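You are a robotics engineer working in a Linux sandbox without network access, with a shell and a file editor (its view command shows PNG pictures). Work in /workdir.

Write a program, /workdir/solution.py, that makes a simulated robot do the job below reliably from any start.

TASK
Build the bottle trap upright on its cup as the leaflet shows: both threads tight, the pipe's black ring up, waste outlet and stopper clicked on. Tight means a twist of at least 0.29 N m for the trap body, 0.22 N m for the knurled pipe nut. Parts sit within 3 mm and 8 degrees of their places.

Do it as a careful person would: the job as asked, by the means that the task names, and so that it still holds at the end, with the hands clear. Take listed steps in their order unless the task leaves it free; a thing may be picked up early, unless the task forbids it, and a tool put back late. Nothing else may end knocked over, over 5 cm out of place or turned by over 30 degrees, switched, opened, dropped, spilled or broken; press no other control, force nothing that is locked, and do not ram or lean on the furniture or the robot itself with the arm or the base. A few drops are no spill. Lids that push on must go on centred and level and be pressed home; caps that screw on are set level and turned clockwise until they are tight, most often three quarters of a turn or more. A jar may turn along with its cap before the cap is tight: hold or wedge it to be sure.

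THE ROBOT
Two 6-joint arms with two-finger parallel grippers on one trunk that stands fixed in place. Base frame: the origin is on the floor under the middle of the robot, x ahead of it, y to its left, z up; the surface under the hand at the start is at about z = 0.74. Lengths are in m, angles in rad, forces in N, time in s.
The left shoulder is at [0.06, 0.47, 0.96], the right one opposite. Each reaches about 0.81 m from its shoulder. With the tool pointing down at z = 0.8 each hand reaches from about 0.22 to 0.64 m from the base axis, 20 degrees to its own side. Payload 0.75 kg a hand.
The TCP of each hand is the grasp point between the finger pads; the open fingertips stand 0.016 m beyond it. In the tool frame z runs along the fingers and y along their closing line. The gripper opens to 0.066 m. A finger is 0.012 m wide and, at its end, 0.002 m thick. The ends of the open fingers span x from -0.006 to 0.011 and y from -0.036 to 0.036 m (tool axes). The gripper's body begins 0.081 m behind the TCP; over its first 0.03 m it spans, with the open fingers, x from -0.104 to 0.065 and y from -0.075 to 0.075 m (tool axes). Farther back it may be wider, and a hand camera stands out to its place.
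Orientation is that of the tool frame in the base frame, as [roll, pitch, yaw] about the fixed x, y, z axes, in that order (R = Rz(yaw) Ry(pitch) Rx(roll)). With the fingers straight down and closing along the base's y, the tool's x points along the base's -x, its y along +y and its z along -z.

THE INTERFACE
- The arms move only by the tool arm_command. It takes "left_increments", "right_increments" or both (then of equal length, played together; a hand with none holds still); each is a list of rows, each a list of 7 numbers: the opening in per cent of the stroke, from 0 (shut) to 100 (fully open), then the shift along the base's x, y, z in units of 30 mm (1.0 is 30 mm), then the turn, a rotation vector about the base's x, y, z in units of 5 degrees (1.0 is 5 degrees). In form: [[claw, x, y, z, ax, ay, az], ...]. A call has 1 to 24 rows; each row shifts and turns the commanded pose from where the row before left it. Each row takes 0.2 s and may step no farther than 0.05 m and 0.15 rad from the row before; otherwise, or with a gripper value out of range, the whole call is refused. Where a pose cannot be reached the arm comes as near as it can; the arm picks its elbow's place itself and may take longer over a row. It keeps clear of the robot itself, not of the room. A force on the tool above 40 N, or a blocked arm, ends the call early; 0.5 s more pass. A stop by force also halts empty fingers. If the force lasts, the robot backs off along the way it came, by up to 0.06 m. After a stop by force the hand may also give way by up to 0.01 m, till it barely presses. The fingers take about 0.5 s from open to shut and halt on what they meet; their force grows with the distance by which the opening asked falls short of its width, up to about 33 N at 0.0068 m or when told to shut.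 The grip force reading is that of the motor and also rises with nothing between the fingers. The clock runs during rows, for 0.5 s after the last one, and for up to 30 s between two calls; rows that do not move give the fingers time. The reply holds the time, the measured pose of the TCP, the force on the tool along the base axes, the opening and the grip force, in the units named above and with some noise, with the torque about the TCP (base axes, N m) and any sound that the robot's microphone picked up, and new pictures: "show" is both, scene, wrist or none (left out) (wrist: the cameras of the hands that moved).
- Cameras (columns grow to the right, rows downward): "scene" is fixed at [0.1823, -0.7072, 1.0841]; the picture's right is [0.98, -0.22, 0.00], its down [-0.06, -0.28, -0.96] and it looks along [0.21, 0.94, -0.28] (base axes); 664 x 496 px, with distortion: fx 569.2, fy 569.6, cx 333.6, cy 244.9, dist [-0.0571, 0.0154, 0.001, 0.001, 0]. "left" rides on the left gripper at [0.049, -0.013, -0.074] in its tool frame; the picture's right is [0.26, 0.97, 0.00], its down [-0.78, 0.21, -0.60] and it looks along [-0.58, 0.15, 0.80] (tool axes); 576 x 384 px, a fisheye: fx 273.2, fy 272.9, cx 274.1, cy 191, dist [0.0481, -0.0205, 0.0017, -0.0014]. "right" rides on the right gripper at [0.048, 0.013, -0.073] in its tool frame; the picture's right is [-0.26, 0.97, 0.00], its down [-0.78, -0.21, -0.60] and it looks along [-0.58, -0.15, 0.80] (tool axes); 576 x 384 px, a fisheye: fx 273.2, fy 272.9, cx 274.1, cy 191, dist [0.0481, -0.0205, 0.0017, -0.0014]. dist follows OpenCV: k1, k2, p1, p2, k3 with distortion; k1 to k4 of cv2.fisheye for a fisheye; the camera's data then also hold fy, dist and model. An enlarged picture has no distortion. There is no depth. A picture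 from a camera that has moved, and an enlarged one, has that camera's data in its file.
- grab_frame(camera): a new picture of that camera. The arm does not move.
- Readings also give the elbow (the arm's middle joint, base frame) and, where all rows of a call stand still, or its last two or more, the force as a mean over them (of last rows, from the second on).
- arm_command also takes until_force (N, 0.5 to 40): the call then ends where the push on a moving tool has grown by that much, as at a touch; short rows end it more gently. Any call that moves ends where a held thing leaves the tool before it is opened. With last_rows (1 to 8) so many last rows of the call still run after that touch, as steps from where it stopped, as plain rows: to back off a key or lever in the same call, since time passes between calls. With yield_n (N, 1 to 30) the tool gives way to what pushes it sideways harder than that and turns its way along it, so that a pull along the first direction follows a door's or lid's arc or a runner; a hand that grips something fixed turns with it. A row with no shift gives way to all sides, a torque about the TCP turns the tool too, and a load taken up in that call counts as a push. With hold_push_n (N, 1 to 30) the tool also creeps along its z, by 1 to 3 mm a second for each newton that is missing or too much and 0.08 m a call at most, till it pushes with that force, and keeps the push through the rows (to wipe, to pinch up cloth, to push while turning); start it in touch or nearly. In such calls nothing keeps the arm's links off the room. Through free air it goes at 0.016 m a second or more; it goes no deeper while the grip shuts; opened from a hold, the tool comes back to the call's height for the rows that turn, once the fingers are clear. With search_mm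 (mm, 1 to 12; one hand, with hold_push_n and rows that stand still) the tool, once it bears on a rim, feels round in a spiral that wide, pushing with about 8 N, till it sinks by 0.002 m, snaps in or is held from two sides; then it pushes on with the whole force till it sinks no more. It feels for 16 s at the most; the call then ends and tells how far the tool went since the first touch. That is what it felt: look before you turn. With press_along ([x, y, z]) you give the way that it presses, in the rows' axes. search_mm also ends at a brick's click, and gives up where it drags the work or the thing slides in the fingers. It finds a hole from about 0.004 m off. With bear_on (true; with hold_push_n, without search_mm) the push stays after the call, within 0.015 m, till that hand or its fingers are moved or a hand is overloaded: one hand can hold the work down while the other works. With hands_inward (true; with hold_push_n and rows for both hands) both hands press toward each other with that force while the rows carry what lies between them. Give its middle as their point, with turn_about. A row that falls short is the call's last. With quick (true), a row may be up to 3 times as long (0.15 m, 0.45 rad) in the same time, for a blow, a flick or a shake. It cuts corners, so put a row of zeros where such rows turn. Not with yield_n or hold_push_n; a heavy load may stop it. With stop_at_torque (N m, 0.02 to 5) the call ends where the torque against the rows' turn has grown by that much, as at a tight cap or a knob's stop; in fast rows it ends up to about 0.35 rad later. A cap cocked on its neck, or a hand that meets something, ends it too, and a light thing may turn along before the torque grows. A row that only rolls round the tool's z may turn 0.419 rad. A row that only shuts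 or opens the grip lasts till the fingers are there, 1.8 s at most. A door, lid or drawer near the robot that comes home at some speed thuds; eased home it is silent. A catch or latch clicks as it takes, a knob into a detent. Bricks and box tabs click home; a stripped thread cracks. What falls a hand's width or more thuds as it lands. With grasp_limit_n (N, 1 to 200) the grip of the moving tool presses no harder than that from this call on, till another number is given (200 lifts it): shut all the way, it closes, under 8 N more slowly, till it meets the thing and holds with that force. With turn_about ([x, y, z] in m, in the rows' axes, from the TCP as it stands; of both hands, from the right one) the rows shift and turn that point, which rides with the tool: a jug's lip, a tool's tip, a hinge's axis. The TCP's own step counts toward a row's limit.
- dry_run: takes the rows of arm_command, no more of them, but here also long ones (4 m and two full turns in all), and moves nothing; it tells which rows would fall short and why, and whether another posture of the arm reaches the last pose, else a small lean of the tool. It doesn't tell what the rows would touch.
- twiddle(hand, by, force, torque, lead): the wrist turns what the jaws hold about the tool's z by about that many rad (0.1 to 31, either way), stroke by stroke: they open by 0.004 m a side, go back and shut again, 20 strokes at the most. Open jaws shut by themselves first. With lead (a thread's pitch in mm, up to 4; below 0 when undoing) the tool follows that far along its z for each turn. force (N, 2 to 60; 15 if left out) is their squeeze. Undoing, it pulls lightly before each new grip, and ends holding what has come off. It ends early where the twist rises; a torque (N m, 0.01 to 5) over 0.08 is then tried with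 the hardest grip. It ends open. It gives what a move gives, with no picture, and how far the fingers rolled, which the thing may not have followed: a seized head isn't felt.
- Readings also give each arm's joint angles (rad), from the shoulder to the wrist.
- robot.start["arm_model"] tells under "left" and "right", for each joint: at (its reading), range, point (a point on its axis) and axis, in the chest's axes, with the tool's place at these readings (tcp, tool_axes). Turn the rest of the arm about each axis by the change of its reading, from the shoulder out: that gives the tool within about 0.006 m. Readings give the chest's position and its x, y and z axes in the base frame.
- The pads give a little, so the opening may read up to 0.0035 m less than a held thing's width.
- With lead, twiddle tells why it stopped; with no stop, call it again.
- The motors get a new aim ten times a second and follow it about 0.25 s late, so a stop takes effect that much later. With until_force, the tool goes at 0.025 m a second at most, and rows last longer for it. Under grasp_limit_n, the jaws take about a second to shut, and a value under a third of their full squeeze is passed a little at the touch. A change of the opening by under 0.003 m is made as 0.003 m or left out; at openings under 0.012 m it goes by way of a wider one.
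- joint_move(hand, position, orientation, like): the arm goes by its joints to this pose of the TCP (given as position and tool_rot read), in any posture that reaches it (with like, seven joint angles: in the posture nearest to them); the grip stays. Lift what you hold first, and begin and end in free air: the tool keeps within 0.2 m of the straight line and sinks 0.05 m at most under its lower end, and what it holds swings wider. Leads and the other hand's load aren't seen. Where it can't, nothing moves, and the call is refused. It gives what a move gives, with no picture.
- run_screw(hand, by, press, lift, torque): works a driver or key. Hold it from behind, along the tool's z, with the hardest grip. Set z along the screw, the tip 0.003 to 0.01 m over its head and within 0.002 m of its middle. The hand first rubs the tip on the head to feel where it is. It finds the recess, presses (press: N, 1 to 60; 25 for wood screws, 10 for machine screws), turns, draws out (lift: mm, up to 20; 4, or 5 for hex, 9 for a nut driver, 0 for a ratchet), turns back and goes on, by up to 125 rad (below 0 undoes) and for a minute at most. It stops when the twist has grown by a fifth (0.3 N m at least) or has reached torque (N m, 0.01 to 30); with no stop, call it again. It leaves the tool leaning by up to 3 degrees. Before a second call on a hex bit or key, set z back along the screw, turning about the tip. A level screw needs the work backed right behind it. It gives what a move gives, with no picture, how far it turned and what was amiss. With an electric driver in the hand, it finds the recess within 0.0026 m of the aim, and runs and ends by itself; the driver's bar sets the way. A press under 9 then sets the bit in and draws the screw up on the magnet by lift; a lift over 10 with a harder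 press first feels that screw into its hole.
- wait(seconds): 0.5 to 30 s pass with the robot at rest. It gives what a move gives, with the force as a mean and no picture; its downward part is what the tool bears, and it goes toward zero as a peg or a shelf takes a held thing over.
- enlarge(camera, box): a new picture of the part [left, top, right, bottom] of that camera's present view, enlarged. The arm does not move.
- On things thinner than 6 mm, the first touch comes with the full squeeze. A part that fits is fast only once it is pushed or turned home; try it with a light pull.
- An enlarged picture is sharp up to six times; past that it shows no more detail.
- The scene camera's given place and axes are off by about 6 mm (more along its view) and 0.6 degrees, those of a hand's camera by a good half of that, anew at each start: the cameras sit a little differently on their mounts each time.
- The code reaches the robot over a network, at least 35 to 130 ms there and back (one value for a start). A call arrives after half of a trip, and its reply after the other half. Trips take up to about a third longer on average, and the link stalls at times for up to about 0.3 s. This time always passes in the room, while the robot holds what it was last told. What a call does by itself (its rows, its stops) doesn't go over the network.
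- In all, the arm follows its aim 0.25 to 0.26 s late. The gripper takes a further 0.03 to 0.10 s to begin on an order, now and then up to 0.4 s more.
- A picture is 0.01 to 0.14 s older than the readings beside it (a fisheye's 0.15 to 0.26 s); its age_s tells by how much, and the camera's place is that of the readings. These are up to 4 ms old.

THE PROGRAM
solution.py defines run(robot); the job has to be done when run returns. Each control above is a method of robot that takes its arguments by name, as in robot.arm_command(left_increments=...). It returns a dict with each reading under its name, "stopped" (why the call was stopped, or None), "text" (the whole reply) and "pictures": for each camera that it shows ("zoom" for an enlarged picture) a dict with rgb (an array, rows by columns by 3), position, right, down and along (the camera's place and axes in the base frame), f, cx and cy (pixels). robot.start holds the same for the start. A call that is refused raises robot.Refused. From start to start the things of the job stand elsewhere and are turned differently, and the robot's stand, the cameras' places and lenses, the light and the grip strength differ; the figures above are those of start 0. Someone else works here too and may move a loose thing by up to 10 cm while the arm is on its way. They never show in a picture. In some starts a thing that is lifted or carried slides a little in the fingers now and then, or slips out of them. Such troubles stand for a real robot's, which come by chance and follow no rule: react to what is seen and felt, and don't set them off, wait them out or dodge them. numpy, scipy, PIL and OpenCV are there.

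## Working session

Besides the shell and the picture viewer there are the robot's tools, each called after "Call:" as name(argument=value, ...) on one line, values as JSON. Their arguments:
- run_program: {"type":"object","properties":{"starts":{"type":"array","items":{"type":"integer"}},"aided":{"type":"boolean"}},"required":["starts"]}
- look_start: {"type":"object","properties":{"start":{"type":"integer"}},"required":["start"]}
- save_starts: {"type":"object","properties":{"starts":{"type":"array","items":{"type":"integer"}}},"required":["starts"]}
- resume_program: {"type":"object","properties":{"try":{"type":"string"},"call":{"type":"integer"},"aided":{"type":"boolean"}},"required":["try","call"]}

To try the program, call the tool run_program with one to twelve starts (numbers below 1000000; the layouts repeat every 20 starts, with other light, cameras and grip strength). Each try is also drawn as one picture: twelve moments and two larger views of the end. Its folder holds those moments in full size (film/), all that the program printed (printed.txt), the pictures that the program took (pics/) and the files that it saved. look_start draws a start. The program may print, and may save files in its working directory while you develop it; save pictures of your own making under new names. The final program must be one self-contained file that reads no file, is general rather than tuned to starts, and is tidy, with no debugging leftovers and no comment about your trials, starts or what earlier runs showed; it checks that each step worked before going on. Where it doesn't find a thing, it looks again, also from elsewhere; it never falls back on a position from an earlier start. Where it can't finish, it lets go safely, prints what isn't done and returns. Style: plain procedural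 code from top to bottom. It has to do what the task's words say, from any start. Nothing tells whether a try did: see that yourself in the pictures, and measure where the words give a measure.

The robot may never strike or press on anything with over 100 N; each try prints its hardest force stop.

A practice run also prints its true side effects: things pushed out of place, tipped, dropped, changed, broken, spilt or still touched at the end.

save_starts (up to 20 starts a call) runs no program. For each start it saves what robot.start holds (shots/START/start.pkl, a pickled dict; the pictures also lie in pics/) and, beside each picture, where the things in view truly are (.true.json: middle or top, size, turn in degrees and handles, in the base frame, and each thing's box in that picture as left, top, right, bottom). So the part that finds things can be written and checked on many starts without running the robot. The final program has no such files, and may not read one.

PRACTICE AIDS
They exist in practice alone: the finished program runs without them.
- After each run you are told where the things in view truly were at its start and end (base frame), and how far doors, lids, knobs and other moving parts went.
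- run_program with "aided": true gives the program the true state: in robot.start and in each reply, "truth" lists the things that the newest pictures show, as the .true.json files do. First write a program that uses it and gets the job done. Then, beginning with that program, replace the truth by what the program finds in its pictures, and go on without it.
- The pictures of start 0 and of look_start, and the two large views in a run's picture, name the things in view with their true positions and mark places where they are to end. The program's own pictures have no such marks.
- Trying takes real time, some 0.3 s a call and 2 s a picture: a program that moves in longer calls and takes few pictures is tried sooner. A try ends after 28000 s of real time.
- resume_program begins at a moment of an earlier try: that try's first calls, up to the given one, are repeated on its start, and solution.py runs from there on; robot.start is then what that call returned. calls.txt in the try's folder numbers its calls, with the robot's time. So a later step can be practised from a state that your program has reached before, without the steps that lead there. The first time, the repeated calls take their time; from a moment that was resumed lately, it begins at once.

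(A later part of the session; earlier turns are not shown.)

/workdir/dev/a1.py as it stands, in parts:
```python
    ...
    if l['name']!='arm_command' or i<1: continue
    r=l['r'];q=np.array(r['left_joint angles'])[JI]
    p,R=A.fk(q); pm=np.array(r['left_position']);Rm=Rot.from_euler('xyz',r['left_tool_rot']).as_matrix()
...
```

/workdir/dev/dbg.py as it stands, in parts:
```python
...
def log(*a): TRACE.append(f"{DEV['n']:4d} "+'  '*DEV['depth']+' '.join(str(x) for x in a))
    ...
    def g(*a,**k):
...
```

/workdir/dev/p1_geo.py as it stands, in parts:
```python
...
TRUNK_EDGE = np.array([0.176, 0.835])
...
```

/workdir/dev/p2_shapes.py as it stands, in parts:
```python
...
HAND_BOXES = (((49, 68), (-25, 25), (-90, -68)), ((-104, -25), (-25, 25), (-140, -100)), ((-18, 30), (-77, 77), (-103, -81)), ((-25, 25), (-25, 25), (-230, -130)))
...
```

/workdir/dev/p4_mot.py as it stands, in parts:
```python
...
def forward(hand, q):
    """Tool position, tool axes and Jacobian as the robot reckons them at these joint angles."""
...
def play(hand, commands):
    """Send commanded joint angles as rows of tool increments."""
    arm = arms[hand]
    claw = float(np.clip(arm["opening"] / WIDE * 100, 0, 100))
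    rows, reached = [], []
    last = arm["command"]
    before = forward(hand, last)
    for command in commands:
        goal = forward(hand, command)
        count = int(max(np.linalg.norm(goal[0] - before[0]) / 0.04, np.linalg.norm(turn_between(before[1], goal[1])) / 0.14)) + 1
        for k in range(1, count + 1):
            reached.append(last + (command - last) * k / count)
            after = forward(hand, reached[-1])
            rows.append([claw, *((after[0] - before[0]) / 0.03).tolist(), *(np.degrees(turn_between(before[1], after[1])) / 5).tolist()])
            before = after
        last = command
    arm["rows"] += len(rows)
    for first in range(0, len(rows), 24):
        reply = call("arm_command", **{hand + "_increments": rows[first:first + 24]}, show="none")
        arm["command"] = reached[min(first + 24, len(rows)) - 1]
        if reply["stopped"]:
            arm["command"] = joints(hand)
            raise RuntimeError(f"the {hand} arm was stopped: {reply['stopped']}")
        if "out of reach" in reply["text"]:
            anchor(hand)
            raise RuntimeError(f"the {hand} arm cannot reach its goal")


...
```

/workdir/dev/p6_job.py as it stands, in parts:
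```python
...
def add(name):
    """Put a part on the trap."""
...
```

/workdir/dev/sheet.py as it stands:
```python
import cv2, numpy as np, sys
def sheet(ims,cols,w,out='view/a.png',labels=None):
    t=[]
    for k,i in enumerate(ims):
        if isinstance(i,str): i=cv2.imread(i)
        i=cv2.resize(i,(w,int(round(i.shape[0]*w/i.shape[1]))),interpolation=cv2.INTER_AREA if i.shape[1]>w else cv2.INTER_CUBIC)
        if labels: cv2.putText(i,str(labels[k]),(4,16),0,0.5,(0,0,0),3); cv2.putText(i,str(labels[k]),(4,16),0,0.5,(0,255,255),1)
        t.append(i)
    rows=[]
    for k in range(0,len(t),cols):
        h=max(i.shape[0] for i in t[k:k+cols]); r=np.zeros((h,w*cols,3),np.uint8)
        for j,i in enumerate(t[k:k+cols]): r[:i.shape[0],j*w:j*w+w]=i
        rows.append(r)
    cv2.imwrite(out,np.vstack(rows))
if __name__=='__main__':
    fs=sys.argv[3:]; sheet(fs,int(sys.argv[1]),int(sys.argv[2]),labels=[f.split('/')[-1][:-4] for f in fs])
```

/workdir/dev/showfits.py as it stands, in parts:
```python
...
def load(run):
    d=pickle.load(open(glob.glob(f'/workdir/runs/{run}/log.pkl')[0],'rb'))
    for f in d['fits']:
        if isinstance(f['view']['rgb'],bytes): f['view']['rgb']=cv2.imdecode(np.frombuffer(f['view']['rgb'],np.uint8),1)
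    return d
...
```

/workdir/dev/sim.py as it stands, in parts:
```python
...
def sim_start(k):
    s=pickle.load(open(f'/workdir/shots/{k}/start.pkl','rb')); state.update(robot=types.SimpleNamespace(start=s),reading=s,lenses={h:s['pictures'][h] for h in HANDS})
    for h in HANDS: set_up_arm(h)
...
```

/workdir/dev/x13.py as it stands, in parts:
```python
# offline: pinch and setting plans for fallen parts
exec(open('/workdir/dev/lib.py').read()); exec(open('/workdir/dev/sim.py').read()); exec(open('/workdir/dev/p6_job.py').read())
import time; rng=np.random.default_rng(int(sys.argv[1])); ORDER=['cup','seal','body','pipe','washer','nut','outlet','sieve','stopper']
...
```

```bash
cd /workdir && grep -n -B8 -m1 EXC runs/034_start27/trace.txt | cut -c1-220; echo; grep -n -B14 -m1 EXC runs/034_start31/trace.txt | cut -c1-220; echo; grep -n -A40 -m1 '> seated(seal' runs/034_start34/trace.txt | cut -c1-220
```

```text
50-  31     fit stopper base [379.4 -55.  747.5] moved [12.4 12.   2.5] axis [0.1 0.1] m 0.92 [stopper [377. -54. 745.] yaw -80.0 tilt 0 @31]
51-  31   < search True
52-  32   right -> [ 240.4  -95.5 1018.2] rows 9 err [ 2.9 -1.8 -1.8] q [ 64.  -1. 101.   0.  62.   0.] F [-1.1, -3.2, -2.3]
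53-  34   fit sieve base [419.2  38.4 745.6] moved [ 0.4 -0.7  1. ] axis [0.1 0.1] m 0.86 [sieve [416.  40. 745.] yaw -80.0 tilt 0 @34]
54-  35   fit nut base [336.3  23.1 746.2] moved [-0.  -0.9  1. ] axis [-0.  0.] m 0.80 [nut [333.  24. 745.] yaw -80.0 tilt 0 @35]
55-  36   fit outlet base [474.5 -37.7 744.7] moved [-0.1 -0.7 -0.2] axis [0.2 0. ] m 0.90 [outlet [471. -37. 745.] yaw -80.0 tilt 0 @36]
56-  37   fit stopper base [381.6 -55.1 745.1] moved [ 0.6 -0.3 -1.7] axis [-0.1 -0.1] m 0.90 [stopper [377. -54. 745.] yaw -80.0 tilt 0 @37]
57-  38   left -> [ 311.3  340.8 1020.4] rows 6 err [0.7 2.1 0.4] q [ 27. -26. 125.   2.  63.  -0.] F [-1.8, 1.0, -1.5]
58:  39   EXC RuntimeError('the right arm cannot reach its goal') 

668- 393         left -> [325.3 170.6 878.6] rows 2 err [ 0.5 -0.9 -0.5] q [ 47.  16. 104.   2.  60. 164.] F [1.4, -1.3, -1.8]
669- 394         left -> [325.  170.8 879.1] rows 2 err [ 0.2 -0.7 -0.1] q [ 47.  16. 104.   2.  60. 164.] F [1.3, -1.2, -1.8]
670- 395         grip 0.0 left tcp=[324.5 170.7 879.2] lag=[-1. 16.  7. -1. -1. -1.] F=[-2.3, 1.7, 0.9] M=[-0.08, -0.04, 0.0] gap=0.0485 grip=33.6
671- 395       < grip_top array
672- 399       grip 0.066 left tcp=[323.6 172.5 871.9] lag=[-3. 23.  8.  0. -3. -1.] F=[-0.3, 0.4, -0.7] M=[-0.02, -0.07, 0.0] gap=0.066 grip=0.0
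673- 400       left -> [324.4 171.6 890. ] rows 3 err [ 0.6 -0.6 -1.9] q [  47.   16.  103.    3.   63. -165.] F [0.0, -0.6, -3.9]
674- 400     > thread_left(nut) t=748.0 real=1116
675- 400       > watch(right, 0.1159) t=748.0 real=1116
676- 400       > inspect(nut, (right), 0.1155, 0.0070) t=748.0 real=1116
677- 400         > gauge({nut}, {cup+seal+body+pipe}, {}, 0.0070, 0.1000) t=748.0 real=1116
678- 401           fit nut base [326.4 169.8 856.3] moved [ 2.6 -2.   0.8] axis [-0.1  0.1] m 0.81 [nut [327. 175. 856.] yaw 39.0 tilt 0 @401]
679- 401           fit cup+pipe base [327.1 169.2 743.4] moved [ 3.2 -2.6  3.4] axis [-0.5  0.1] m 0.62 [cup [327. 175. 740.] yaw -59.0 tilt 0 @401]
680- 401         < gauge (None, {nut})
681- 401       < inspect (None, {nut})
682: 401       EXC RuntimeError('the nut is not seen on the trap') 

191: 115   > seated(seal) t=155.0 real=327
192- 115     > watch(left, 0.0600) t=155.0 real=327
193- 116       left -> [292.7 210.3 851.1] rows 9 err [ 1.8 -1.1  1.4] q [ 47.  -0. 143.   3.   8.  -3.] F [2.6, -3.1, -1.4]
194- 116     > inspect(seal, (left, right), 0.0446, 0.0120) t=157.7 real=329
195- 116       > gauge({seal}, {cup}, {}, 0.0120, 0.1000) t=157.7 real=329
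196- 117         fit seal base [392.1 104.7 771.3] moved [ 14.7  -9.6 -13.1] axis [ 0.2 -0.2] m 0.60 [seal [372. 117. 786.] yaw -130.0 tilt 13 @117]
197- 117         fit cup base [377.2 116.  740.2] moved [-0.1  1.7  0.5] axis [-0.  -0.1] m 0.78 [cup [372. 117. 740.] yaw -74.0 tilt 0 @117]
198- 118         fit seal base [374.3 112.3 781.7] moved [-3.  -2.  -2.6] axis [ 0.9 -0.8] m 0.57 [seal [372. 117. 786.] yaw -130.0 tilt 13 @118]
199- 118         fit cup base [377.2 114.3 739.5] moved [-0.2  0.1 -0.2] axis [0.1 0.1] m 0.80 [cup [372. 117. 740.] yaw -74.0 tilt 0 @118]
200- 118       < gauge (None, None)
201- 118     < inspect (None, None)
202- 118     > inspect(seal, (left, right), 0.0600, 0.0120) t=157.7 real=331
203- 118       > gauge({seal}, {cup}, {}, 0.0120, 0.1000) t=157.7 real=331
204- 119         fit seal base [382.7 111.9 791.5] moved [ 5.3 -2.4 -8.3] axis [1.  0.2] m 0.44 [seal [372. 117. 786.] yaw -130.0 tilt 13 @119]
205- 119         fit cup base [377.1 115.6 740.1] moved [-0.3  1.3  0.3] axis [ 0.  -0.2] m 0.77 [cup [372. 117. 740.] yaw -74.0 tilt 0 @119]
206- 120         fit seal base [372.6 115.7 794.7] moved [-4.8  1.4 -5.1] axis [2.4 2.3] m 0.46 [seal [372. 117. 786.] yaw -130.0 tilt 13 @120]
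207- 120         fit cup base [377.4 114.5 739.5] moved [-0.   0.2 -0.3] axis [0.2 0.2] m 0.81 [cup [372. 117. 740.] yaw -74.0 tilt 0 @120]
208- 120       < gauge (None, None)
209- 120     < inspect (None, None)
210- 120     > find_again(left, {seal}) t=157.7 real=334
211- 122       left -> [ 263.2  243.8 1020.7] rows 10 err [-1.1  2.6  0.7] q [ 47. -23. 122.   2.  63.  -1.] F [-0.3, -0.9, -2.6]
212- 123       > search(left, {}, seal, {}, [377.4 114.3]) t=163.5 real=338
213- 127       < search False
214- 128       left -> [ 229.5  287.5 1019.4] rows 4 err [-1.2  0.3 -0.6] q [ 46. -30. 127.   3.  72.  -1.] F [1.7, -2.7, 0.7]
215- 129       > search(left, {}, seal, {}, [317.4 194.3]) t=166.5 real=343
216- 130         fit seal base [480.4  14.1 740.8] moved [ 1.  -4.2 -2.2] axis [-1.9  1.2] m 0.39 [seal [372. 117. 786.] yaw -130.0 tilt 13 @130]
217- 133       < search False
218- 134       left -> [ 232.9  179.7 1018.6] rows 7 err [ 1.9 -1.  -1.4] q [ 58. -16. 116.   3.  62.  -2.] F [-1.3, 1.8, 0.2]
219- 135       > search(left, {}, seal, {}, [317.4  34.3]) t=170.0 real=350
220- 139       < search False
221- 140       left -> [ 330.7  228.5 1019.5] rows 7 err [-0.1  0.7 -0.5] q [ 40. -11. 112.   3.  62.  -2.] F [-3.0, 1.5, -1.5]
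222- 141       > search(left, {}, seal, {}, [457.4 114.3]) t=173.4 real=355
223- 145       < search False
224- 146       left -> [ 291.3  372.2 1019.4] rows 9 err [ 0.9 -0.4 -0.6] q [ 21. -21. 119.   3.  83.  -1.] F [2.3, -1.6, 0.8]
225- 147       > search(left, {}, seal, {}, [320. 360.]) t=177.2 real=361
226- 149         fit seal base [267.1 361.8 751.1] moved [ 1.1 -0.2  8.1] axis [-0.5  4.1] m 0.33 [seal [372. 117. 786.] yaw -130.0 tilt 13 @149]
227- 151       < search False
228- 152       left -> [ 219.8  277.6 1020.6] rows 7 err [0.3 0.2 0.6] q [ 49. -30. 127.   3.  71.  -2.] F [2.1, -1.9, 1.2]
229- 153       > search(left, {}, seal, {}, [300. 180.]) t=180.7 real=367
230- 154         fit seal base [272.3 365.7 732. ] moved [  4.3  -0.3 -11. ] axis [-2.9 -2.8] m 0.34 [seal [372. 117. 786.] yaw -130.0 tilt 13 @154]
231- 157       < search False
```

```bash
cd /workdir && sed -n '/^ 28[6-9]/,/^ 312/p' runs/034_start26/trace.txt | cut -c1-230 | sed -n 20,75p; echo; grep -n -B28 -A22 -m1 'hand is blocked' runs/034_start31/trace.txt | cut -c1-250
```

```text
 293   right -> [ 188.2 -259.2  914.9] rows 5 err [-15. -21.  30.] q [ 59. -38. 164.  -2.   6.   1.] F [2.5, 4.2, -1.3]
 293 CHECKPOINT add_nut 293
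 293 > add(nut) t=490.9 real=748
 293   > take(nut) t=490.9 real=748
 293     > best_tilt(nut) t=490.9 real=748
 293     < best_tilt 0.8727
 293     > approach(nut, {}, [-766.     0.  -642.8]) t=490.9 real=748
 294       right -> [ 212.9 -231.8  861.9] rows 6 err [ -8.5 -21.8  25.1] q [ 57.  -9. 166.  -2. -30.  -0.] F [-2.0, -2.3, 2.5]
 295       fit nut base [ 268.5 -133.6  745. ] moved [-0.3  0.2 -0.1] axis [ 0.2 -0.2] m 0.85 [nut [ 279. -134.  745.] yaw -85.0 tilt 0 @295]
 296       TEXT ["right hand out of reach, approached as far as the arm can: row 6 (row 6: the arm would meet the robot's body; short by 0.016 m and 0.0 rad)"]
 297       EXC RuntimeError('the right arm cannot reach its goal') 
 297     EXC RuntimeError('the right arm cannot reach its goal') 
 297   EXC RuntimeError('the right arm cannot reach its goal') 
 297 > recover() t=497.0 real=756
 298   grip 0.066 left tcp=[242.9 202.2 982.6] lag=[ 3.  8.  7. -1.  3.  0.] F=[-1.9, 0.5, -1.2] M=[-0.02, -0.06, -0.02] gap=0.066 grip=0.1
 299   left -> [ 228.1  224.2 1023.9] rows 5 err [ 0.  -0.1 -1. ] q [ 53. -31. 131.   6.  46.  -1.] F [0.7, -1.0, -2.3]
 300   grip 0.066 right tcp=[ 244.5 -172.8  835.6] lag=[ 3. -0.  6.  5. 16. -4.] F=[-0.6, -0.9, 1.9] M=[-0.1, 0.07, -0.02] gap=0.066 grip=0.1
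 301   right -> [ 229.1 -197.3  867.8] rows 5 err [ 5.5 10.   2.6] q [ 58.  -2. 161.  -2. -37.   1.] F [3.0, 1.8, -4.1]
 301 CHECKPOINT add_nut 301
 301 > add(nut) t=503.8 real=760
 301   > take(nut) t=503.8 real=760
 301     > best_tilt(nut) t=503.8 real=760
 301     < best_tilt 0.6981
 301     > approach(nut, {}, [-642.8    0.  -766. ]) t=503.8 real=760
 302       right -> [ 234.  -186.2  853.2] rows 5 err [ 4.6 10.8  2.1] q [ 58.  -2. 151.  -0. -13.  -1.] F [-1.8, -2.7, 1.2]
 303       fit nut base [ 270.3 -135.2  745.2] moved [ 1.7 -1.5  0.3] axis [-0.  0.] m 0.89 [nut [ 279. -134.  745.] yaw -85.0 tilt 0 @303]
 304       right -> [ 256.6 -157.3  795.8] rows 5 err [ 2.1  2.8 -1.9] q [ 58.  17. 144.  -2. -24.   0.] F [-1.0, -2.0, 2.3]
 305       fit nut base [ 271.2 -135.3  745.3] moved [ 0.9 -0.2  0.1] axis [-0.2  0.1] m 0.85 [nut [ 279. -134.  745.] yaw -85.0 tilt 0 @305]
 306       TEXT ["right hand out of reach, approached as far as the arm can: row 3 (row 3: the arm would meet the robot's body; short by 0.005 m and 0.0 rad)"]
 307       EXC RuntimeError('the right arm cannot reach its goal') 
 307     EXC RuntimeError('the right arm cannot reach its goal') 
 307   EXC RuntimeError('the right arm cannot reach its goal') 
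 307 > recover() t=511.1 real=769
 308   grip 0.066 left tcp=[ 228.   223.5 1026.2] lag=[ 2.  7.  9. -3. -0.  5.] F=[0.5, -0.8, 0.5] M=[0.05, -0.03, -0.04] gap=0.066 grip=0.1
 309   grip 0.066 right tcp=[ 261.3 -152.2  787.7] lag=[  1.  11.   8.  -4. -10.   2.] F=[-0.7, 0.0, 0.1] M=[0.06, 0.0, -0.02] gap=0.066 grip=0.0
 310   TEXT ["right hand out of reach, approached as far as the arm can: row 3 (row 3: the arm would meet the robot's body; short by 0.013 m and 0.0 rad)"]
 311   EXC RuntimeError('the right arm cannot reach its goal') 
 311 > recover() t=516.1 real=772
 312   grip 0.066 left tcp=[ 227.8  223.6 1025.9] lag=[ 3.  7. 10. -7. -1.  6.] F=[0.9, -0.3, 0.4] M=[0.05, 0.06, 0.0] gap=0.066 grip=0.2

928- 546     < best_tilt 0.6109
929- 546     > approach(stopper, {}, [-573.6    0.  -819.2]) t=992.0 real=1527
930- 547       right -> [266.4 -72.5 859.4] rows 8 err [0.  0.9 2.7] q [ 63.  13. 123.   2.   6.  -2.] F [0.7, 0.8, 2.7]
931- 548       fit stopper base [301.8 -18.1 745.6] moved [ 5.  -3.3  0.2] axis [-0.2  0.5] m 0.93 [stopper [302. -11. 745.] yaw -110.0 tilt 0 @548]
932- 549       right -> [289.  -40.2 799.1] rows 5 err [-0.3  0.4 -0.4] q [ 62.  27. 115.   6.   0.  -6.] F [-1.4, -3.0, 2.2]
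933- 550       fit stopper base [303.3 -18.5 745. ] moved [ 1.8 -0.7 -0.6] axis [0.  0.2] m 0.89 [stopper [302. -11. 745.] yaw -110.0 tilt 0 @550]
934- 551       right -> [301.6 -19.4 765.6] rows 8 err [-0.2  1.5 -0.6] q [ 62.  35. 109.   1.  -2.  -2.] F [-2.1, -3.0, 2.2]
935- 552       right -> [300.3 -20.5 764.9] rows 2 err [-1.5  0.4 -1.3] q [ 62.  35. 110.   1.  -2.  -1.] F [2.1, 4.3, -3.3]
936- 553       right -> [301.8 -20.7 765.4] rows 2 err [-0.   0.2 -0.7] q [ 62.  35. 110.   1.  -2.  -2.] F [-1.0, -1.2, -3.9]
937- 553     < approach True
938- 554     grip 0.0 right tcp=[301.9 -19.6 766.2] lag=[  1.  18.   6. -13.  -1.  12.] F=[0.6, 0.6, -0.7] M=[-0.04, 0.02, 0.0] gap=0.052 grip=32.8
939- 555     fit stopper base [303.7 -16.3 746.8] moved [0.5 2.  1.8] axis [-0.  -0.8] m 0.79 [stopper [308. -13. 746.] yaw -110.0 tilt 0 @555]
940- 556     right -> [301.5 -22.6 787.9] rows 4 err [ 0.1 -1.1 -1.6] q [ 62.  31. 110.  -0.   1.  -0.] F [2.4, 4.4, -4.3]
941- 557     fit stopper base [303.3 -19.3 768.5] moved [ 0.  0. -0.] axis [ 0.  -0.8] m 0.77 [stopper [305. -15. 767.] yaw -109.0 tilt 0 @557]
942- 557   > find_trap(left, 0.2060) t=1008.6 real=1542
943- 557     > watch(left, 0.2060) t=1008.6 real=1542
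944- 558     fit cup+sieve base [321.3 170.7 740. ] moved [-0.8  0.3  0. ] axis [0.  0.1] m 0.76 sp 89/89.0 [cup [324. 173. 740.] yaw 155.0 tilt 0 @558]
945- 558   > set_on(stopper) t=1008.6 real=1544
946- 560     right -> [322.8 165.7 983.8] rows 24 err [ 2.8 -1.9 -1.8] q [69. 57. 19. -1. 67.  1.] F [-2.4, -6.2, -1.6]
947- 560     > gauge({stopper}, {cup+seal+body+pipe+washer+nut+outlet+sieve}, {}, 0.0120, 0.0200) t=1016.9 real=1552
948- 561       fit stopper base [324.6 169.  964.2] moved [ 0.1  0.2 -0.1] axis [-0.5 -0.2] m 0.86 [stopper [326. 169. 963.] yaw -105.0 tilt 0 @561]
949- 561       fit cup+sieve base [322.7 171.8 740.9] moved [1.3 1.  0.9] axis [-0.4  0.5] m 0.82 sp 90/89.0 [cup [324. 173. 740.] yaw 155.0 tilt 0 @561]
950- 562       fit stopper base [338.4 153.3 962.5] moved [ 13.3 -13.2  -0.5] axis [-0.4  1.3] m 0.63 [stopper [326. 169. 963.] yaw -104.0 tilt 0 @562]
951- 562       fit cup+sieve base [320.7 171.5 740.4] moved [-0.7  0.6  0.4] axis [ 0.1 -0. ] m 0.85 [cup [324. 173. 740.] yaw 155.0 tilt 0 @562]
952- 562     < gauge ([  3.8  -5.4 224.1], {stopper})
953- 563     right -> [321.8 168.5 967.1] rows 4 err [ 2.7 -2.6 -3.6] q [69. 58. 19. -1. 67.  1.] F [-0.9, -3.6, 3.2]
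954- 564     right -> [322.  168.3 967.6] rows 2 err [ 2.8 -2.8 -3.1] q [69. 60. 15. -1. 69.  1.] F [-0.9, -2.4, 3.3]
955- 565     right -> [318.8 168.7 965.7] rows 2 err [-0.4 -2.4 -5. ] q [69. 59. 19. -1. 67.  1.] F [2.7, 7.1, -0.3]
956: 565     EXC RuntimeError('the right hand is blocked') 
957- 565   EXC RuntimeError('the right hand is blocked') 
958- 565 > recover() t=1023.0 real=1566
959- 566   grip 0.066 left tcp=[237.7 266.8 960.8] lag=[ 3.  9.  4. -8.  4. 10.] F=[0.9, -0.3, 0.5] M=[0.02, 0.07, 0.01] gap=0.066 grip=0.1
960- 567   left -> [ 219.8  286.7 1003.2] rows 5 err [-0.3  0.  -0. ] q [ 47. -43. 142.   2.  49.  -2.] F [0.8, 0.1, -2.5]
961- 568   right -> [317.1 165.5 982.6] rows 5 err [-1.  -1.3 -0.6] q [69. 60. 12. -1. 72.  1.] F [0.9, 0.3, -2.1]
962- 568 CHECKPOINT add_stopper 568
963- 568 > add(stopper) t=1028.3 real=1572
964- 568   > find_trap(left, 0.2060) t=1028.3 real=1572
965- 568     > watch(left, 0.2060) t=1028.3 real=1572
966- 569       left -> [234.6 268.9 971.2] rows 4 err [-1.3  0.2  0.2] q [ 47. -35. 144.   2.  40.  -3.] F [0.1, 0.1, 1.2]
967- 570     fit cup+sieve base [320.9 170.6 739.9] moved [-0.5 -0.2 -0.1] axis [0.1 0.1] m 0.77 sp 89/89.0 [cup [324. 173. 740.] yaw 155.0 tilt 0 @570]
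968- 570   > set_on(stopper) t=1029.9 real=1576
969- 571     right -> [317.7 166.1 980.3] rows 2 err [-1.6 -0.7 -3.6] q [69. 58. 17. -0. 69. -1.] F [-1.4, -4.8, 0.0]
970- 571     > gauge({stopper}, {cup+seal+body+pipe+washer+nut+outlet+sieve}, {}, 0.0120, 0.0200) t=1033.1 real=1580
971- 572       fit stopper base [319.2 170.  960.9] moved [0.1 0.7 0.2] axis [-0.6 -4. ] m 0.92 [stopper [320. 167. 945.] yaw -103.0 tilt 2 @572]
972- 572       fit cup+sieve base [326.  182.4 754.8] moved [ 4.9 11.6 14.9] axis [-0.7 -1.4] m 0.86 [cup [324. 173. 740.] yaw 155.0 tilt 0 @572]
973- 573       fit stopper base [315.3 164.6 959.2] moved [-2.1  0.1 13.8] axis [-0.1  0.5] m 0.55 [stopper [321. 169. 955.] yaw -103.0 tilt 4 @573]
974- 573       fit cup+sieve base [320.8 171.6 740.7] moved [-0.3  0.8  0.8] axis [ 0.1 -0. ] m 0.83 sp 135/89.0 [cup [324. 173. 740.] yaw 155.0 tilt 0 @573]
975- 573     < gauge ([ -5.8 -11.  211.9], {stopper})
976- 573     EXC RuntimeError('the right arm cannot reach its goal') 
977- 573   EXC RuntimeError('the right arm cannot reach its goal') 
978- 573 > recover() t=1033.1 real=1585
```

```bash
cd /workdir && cat dev/ds.py dev/showfits.py dev/sim.py; python3 - <<'EOF'
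exec(open('/workdir/dev/ds.py').read())
for r,ns in (('034_start31',range(385,410)),('034_start29',range(340,358))):
    d=load(r)
    for f in d['fits']:
        if f['n'] in ns and len(f['thing']['parts'])>1: print(r,f['n'],list(f['thing']['parts'])[-1],round(f['thing']['match'],2),f['thing']['count'],f['thing'].get('spout') is not None)
EOF
```

```text
exec(open('/workdir/dev/showfits.py').read().split("if __name__")[0])
def dataset(runs,pred):
    out=[]
    for r in runs:
        d=load(r); T={}; TT={}
        for l in d['log']:
            for t in l['r'].get('truth') or []: T[NAME.get(t['name'],t['name'])]={**t,'n':l['n']}
            TT[l['n']]=dict(T)
        seen=set()
        for f in d['fits']:
            if pred(f) and f['n'] not in seen:
                seen.add(f['n']); f['truth']=TT[f['n']]; f['run']=r; out.append(f)
    return out
def view_of(f): v=f['view']; return make_view(v,v['at'],v['axes'],v['fingers'])
exec(open('/workdir/dev/lib.py').read())
def load(run):
    d=pickle.load(open(glob.glob(f'/workdir/runs/{run}/log.pkl')[0],'rb'))
    for f in d['fits']:
        if isinstance(f['view']['rgb'],bytes): f['view']['rgb']=cv2.imdecode(np.frombuffer(f['view']['rgb'],np.uint8),1)
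    return d
if __name__=='__main__':
    # showfits.py RUNGLOB cols n1 n2 lo-hi ...
    d=load(sys.argv[1]); cols=int(sys.argv[2]); G={}; R=[[int(x) for x in a.split('-')] for a in sys.argv[3:]]
    for f in d['fits']:
        if any(r[0]<=f['n']<=r[-1] for r in R): G.setdefault(f['n'],{})[tuple(f['thing']['parts'])]=f
    sheet([overlay(next(iter(g.values()))['view'],[f['thing'] for f in g.values()]) for g in G.values()],cols,min(480,1600//cols),labels=[f"{n} "+' '.join(f"{list(f['thing']['parts'])[-1]} {f['thing']['match']:.2f}" for f in g.values()) for n,g in G.items()])
# offline kinematics: exec after lib.py
import types
for f in ('p4_mot','p5_see'): exec(open(f'/workdir/dev/{f}.py').read())
def sim_start(k):
    s=pickle.load(open(f'/workdir/shots/{k}/start.pkl','rb')); state.update(robot=types.SimpleNamespace(start=s),reading=s,lenses={h:s['pictures'][h] for h in HANDS})
    for h in HANDS: set_up_arm(h)
def layout(k):
    S=pickle.load(open(glob.glob(f'/workdir/runs/02[56]_start{k}/survey.pkl')[0],'rb'))[-1]['truth']; out={}
    for n in TRUE:
        if TRUE[n] not in S: continue
        t=S[TRUE[n]]; y=np.radians(t['yaw']); s=np.array([np.cos(y),np.sin(y),0]); out[n]=dict(parts={n:0.},base=np.array([*t['centre'][:2],t['foot_top_z'][0]])-s*0.0135*(n=='body'),axis=UP,spout=s)
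    return out,S
034_start31 386 pipe 0.67 225 False
034_start31 391 nut 0.75 1308 False
034_start31 401 pipe 0.62 191 False
034_start31 407 nut 0.72 1858 True
034_start31 408 pipe 0.78 594 False
034_start29 342 pipe 0.75 293 False
034_start29 347 nut 0.69 1365 True
034_start29 355 pipe 0.73 197 False
```

```bash
cd /workdir && python3 dev/showfits.py 034_start31 4 386 401 408 561-562 572-573 548 && cp view/a.png view/b.png && python3 dev/showfits.py 034_start34 4 110-120
```

```text
(no output)
```

View /workdir/view/b.png

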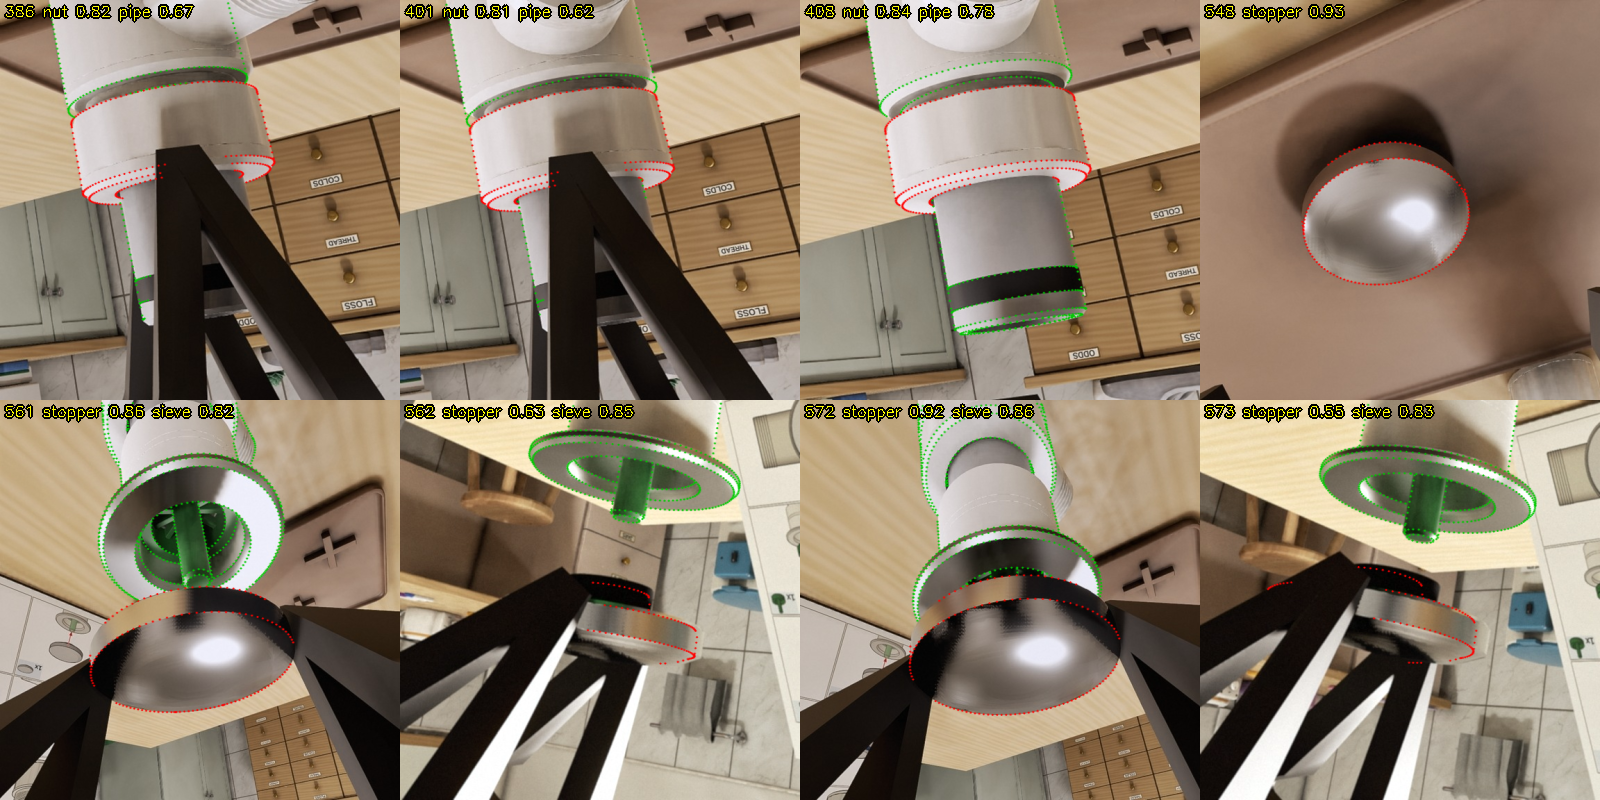

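View /workdir/view/a.png

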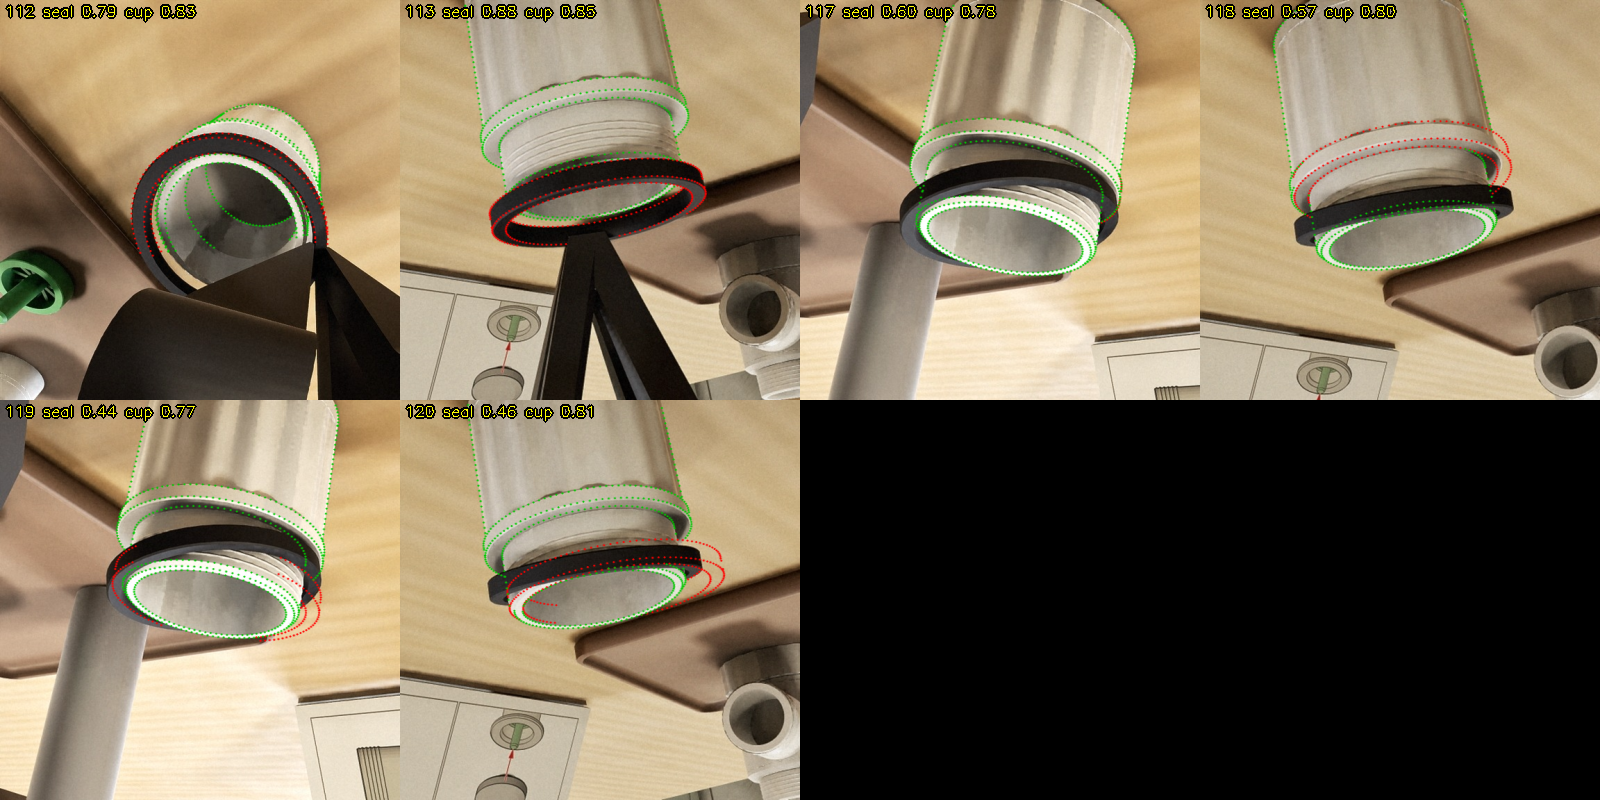

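```bash
cd /workdir && cat > dev/x16.py <<'EOF'
exec(open('/workdir/dev/lib.py').read()); exec(open('/workdir/dev/sim.py').read())
sim_start(0)
def gaps(h,q):
    at,tool,_=forward(h,q); out=[]
    for box in HAND_BOXES:
        P=at+(np.stack(np.meshgrid(*(np.linspace(l,u,5) for l,u in box)),-1).reshape(-1,3)/1e3)@tool.T
        out.append(np.linalg.norm(np.maximum(P[:,::2]-TRUNK_EDGE,0),axis=1).min())
    w=at-tool[:,2]*0.1997; return np.r_[out,np.linalg.norm(np.maximum(w[::2]-TRUNK_EDGE,0))]*1e3,at*1e3,w*1e3
rows=[]
for r in sorted(glob.glob('/workdir/runs/03[0-4]*/log.pkl')):
    d=pickle.load(open(r,'rb')); T=open(r.replace('log.pkl','trace.txt')).read().split('\n')
    bad={int(l[:4]) for l in T if "meet the robot's body" in l}
    for l in d['log']:
        if l['name']=='arm_command':
            h='left' if 'left_increments' in l['kw'] else 'right'; q=np.delete(l['r'][h+'_joint angles'],2); g,at,w=gaps(h,q)
            rows.append((g.min(),r.split('/')[-2],l['n'],h,l['n'] in bad,g,at,w,np.degrees(q)))
rows.sort(key=lambda r:r[0])
for r in [r for r in rows if r[4]][:14]: print(*r[1:5],r[5].round(),r[6].round(),r[7].round(),r[8].round())
print(); seen=set()
for r in [r for r in rows if not r[4]][:200]:
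    if (r[1],r[2]//15) not in seen and len(seen)<25: print(*r[1:5],r[5].round(),r[6].round(),r[7].round(),r[8].round())
    seen.add((r[1],r[2]//15))
EOF
python3 dev/x16.py
```

```text
030_start6 328 right True [  0.  77.  22.  60. 126.] [ 243. -177.  825.] [ 165. -301.  961.] [ 58.   9. 153.   1. -29.  -1.]
030_start6 338 right True [  0.  77.  22.  59. 125.] [ 241. -178.  824.] [ 164. -303.  960.] [ 58.   9. 153.  -1. -30.  -0.]
030_start6 348 right True [  0.  77.  22.  59. 126.] [ 242. -178.  823.] [ 165. -302.  961.] [ 58.   9. 153.  -0. -29.  -1.]
030_start6 358 right True [  0.  77.  22.  60. 126.] [ 242. -179.  824.] [ 165. -303.  961.] [ 58.   9. 153.  -0. -29.  -1.]
030_start6 368 right True [  0.  77.  22.  60. 126.] [ 244. -178.  823.] [ 167. -300.  961.] [ 58.   9. 153.  -1. -28.  -0.]
030_start6 379 right True [  0.  77.  22.  60. 126.] [ 242. -177.  824.] [ 166. -300.  961.] [ 58.   9. 153.  -0. -28.  -1.]
034_start26 289 right True [  0.  78.  23.  60. 126.] [ 239. -182.  825.] [ 163. -307.  961.] [ 58.   8. 154.  -2. -30.   0.]
034_start26 296 right True [  0.  83.  26.  60. 122.] [ 235. -188.  838.] [ 153. -326.  957.] [ 57.   8. 158.  -2. -40.   0.]
034_start26 306 right True [  9.  63.   0.  38. 106.] [ 264. -147.  792.] [ 194. -261.  940.] [ 57.  19. 143.  -2. -24.   0.]
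034_start26 310 right True [  1.  67.   8.  48. 118.] [ 256. -161.  802.] [ 187. -272.  953.] [ 57.  15. 145.  -2. -21.   0.]
034_start26 318 right True [  1.  68.   8.  49. 119.] [ 256. -165.  800.] [ 189. -274.  954.] [ 57.  14. 146.  -3. -20.   1.]
034_start26 314 right True [  1.  67.   7.  48. 118.] [ 256. -163.  801.] [ 188. -274.  953.] [ 57.  15. 146.  -3. -21.   1.]
034_start26 326 right True [  2.  68.   8.  50. 121.] [ 256. -169.  799.] [ 190. -275.  955.] [ 56.  14. 146.  -4. -18.   1.]
034_start26 322 right True [  2.  68.   8.  49. 120.] [ 256. -165.  800.] [ 190. -274.  954.] [ 56.  14. 146.  -4. -20.   2.]

030_start10 382 right False [45. 73.  0. 42. 85.] [284.  82. 813.] [219. -81. 908.] [ 68.  41. 103.  -1. -25.  -1.]
030_start13 202 right False [45. 73.  0. 41. 83.] [286.  31. 811.] [ 218. -130.  907.] [ 65.  36. 114.  -3. -31.  -0.]
030_start13 419 right False [43. 71.  0. 39. 81.] [284.  28. 811.] [ 215. -133.  906.] [ 65.  36. 115.  -3. -32.   0.]
030_start3 226 right False [46. 67.  0. 39. 82.] [282.  55. 805.] [ 219. -105.  906.] [ 67.  39. 108.  -3. -26.  -2.]
030_start3 241 right False [38. 73.  0. 42. 95.] [273.  29. 823.] [ 210. -132.  923.] [ 66.  33. 116.  -5. -28.  -2.]
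030_start3 443 right False [46. 69.  0. 40. 83.] [285.  22. 805.] [ 218. -136.  907.] [ 65.  36. 115.  -4. -30.  -1.]
030_start3 460 right False [33. 70.  0. 38. 92.] [270.  -6. 822.] [ 204. -166.  922.] [ 65.  30. 123.  -5. -33.  -2.]
030_start4 221 right False [43. 70.  0. 40. 83.] [280.  77. 812.] [217. -87. 906.] [ 68.  40. 104.  -3. -26.  -0.]
030_start4 507 right False [45. 71.  0. 39. 81.] [287.  23. 812.] [ 215. -138.  906.] [ 65.  36. 116.  -1. -33.  -2.]
030_start6 332 right False [  0.  78.  23.  60. 126.] [ 243. -176.  826.] [ 165. -300.  961.] [ 58.   9. 153.   1. -30.  -1.]
030_start6 352 right False [  0.  77.  22.  60. 126.] [ 243. -177.  825.] [ 165. -301.  961.] [ 58.   9. 153.   0. -29.  -1.]
030_start6 362 right False [  0.  77.  22.  59. 125.] [ 242. -179.  824.] [ 165. -303.  960.] [ 58.   9. 153.  -0. -29.  -1.]
032_start15 403 right False [42. 74.  0. 40. 82.] [284.  27. 820.] [ 213. -137.  909.] [ 65.  35. 116.  -2. -35.  -1.]
034_start23 405 right False [41. 63.  0. 35. 80.] [278.  28. 804.] [ 213. -131.  906.] [ 66.  36. 115.  -4. -30.  -3.]
034_start24 386 right False [37. 66.  0. 34. 79.] [277.  33. 814.] [ 208. -130.  907.] [ 66.  36. 115.  -1. -33.  -1.]
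034_start26 300 right False [  0.  83.  25.  57. 117.] [ 246. -168.  840.] [ 162. -310.  952.] [ 58.  11. 155.  -2. -42.   0.]
034_start23 424 right False [32. 73.  0. 42. 97.] [269.   1. 824.] [ 204. -157.  928.] [ 65.  30. 122.  -4. -30.  -2.]
030_start10 202 right False [48. 75.  1. 44. 86.] [287.  77. 812.] [221. -85. 908.] [ 67.  40. 103.  -1. -25.  -1.]
034_start24 187 right False [49. 73.  1. 43. 85.] [286.  94. 811.] [223. -70. 905.] [ 68.  42.  99.  -3. -24.   0.]
030_start6 226 right False [46. 76.  1. 41. 82.] [291.  30. 813.] [ 218. -130.  906.] [ 65.  36. 114.  -1. -32.  -0.]
030_start4 236 right False [32. 73.  1. 39. 90.] [269.  49. 828.] [ 204. -116.  921.] [ 68.  35. 113.  -1. -30.  -1.]
034_start26 317 right False [  2.  68.   8.  49. 119.] [ 256. -164.  801.] [ 189. -274.  954.] [ 57.  14. 146.  -3. -20.   1.]
034_start24 406 right False [29. 73.  2. 38. 90.] [270.   3. 827.] [ 201. -159.  921.] [ 66.  31. 122.  -2. -35.  -1.]
032_start17 436 right False [50. 75.  2. 44. 86.] [289.  40. 813.] [ 220. -121.  909.] [ 65.  37. 112.  -2. -30.  -2.]
032_start17 453 right False [38. 78.  2. 44. 95.] [276.  12. 830.] [ 207. -149.  925.] [ 65.  31. 120.  -3. -32.  -3.]
```

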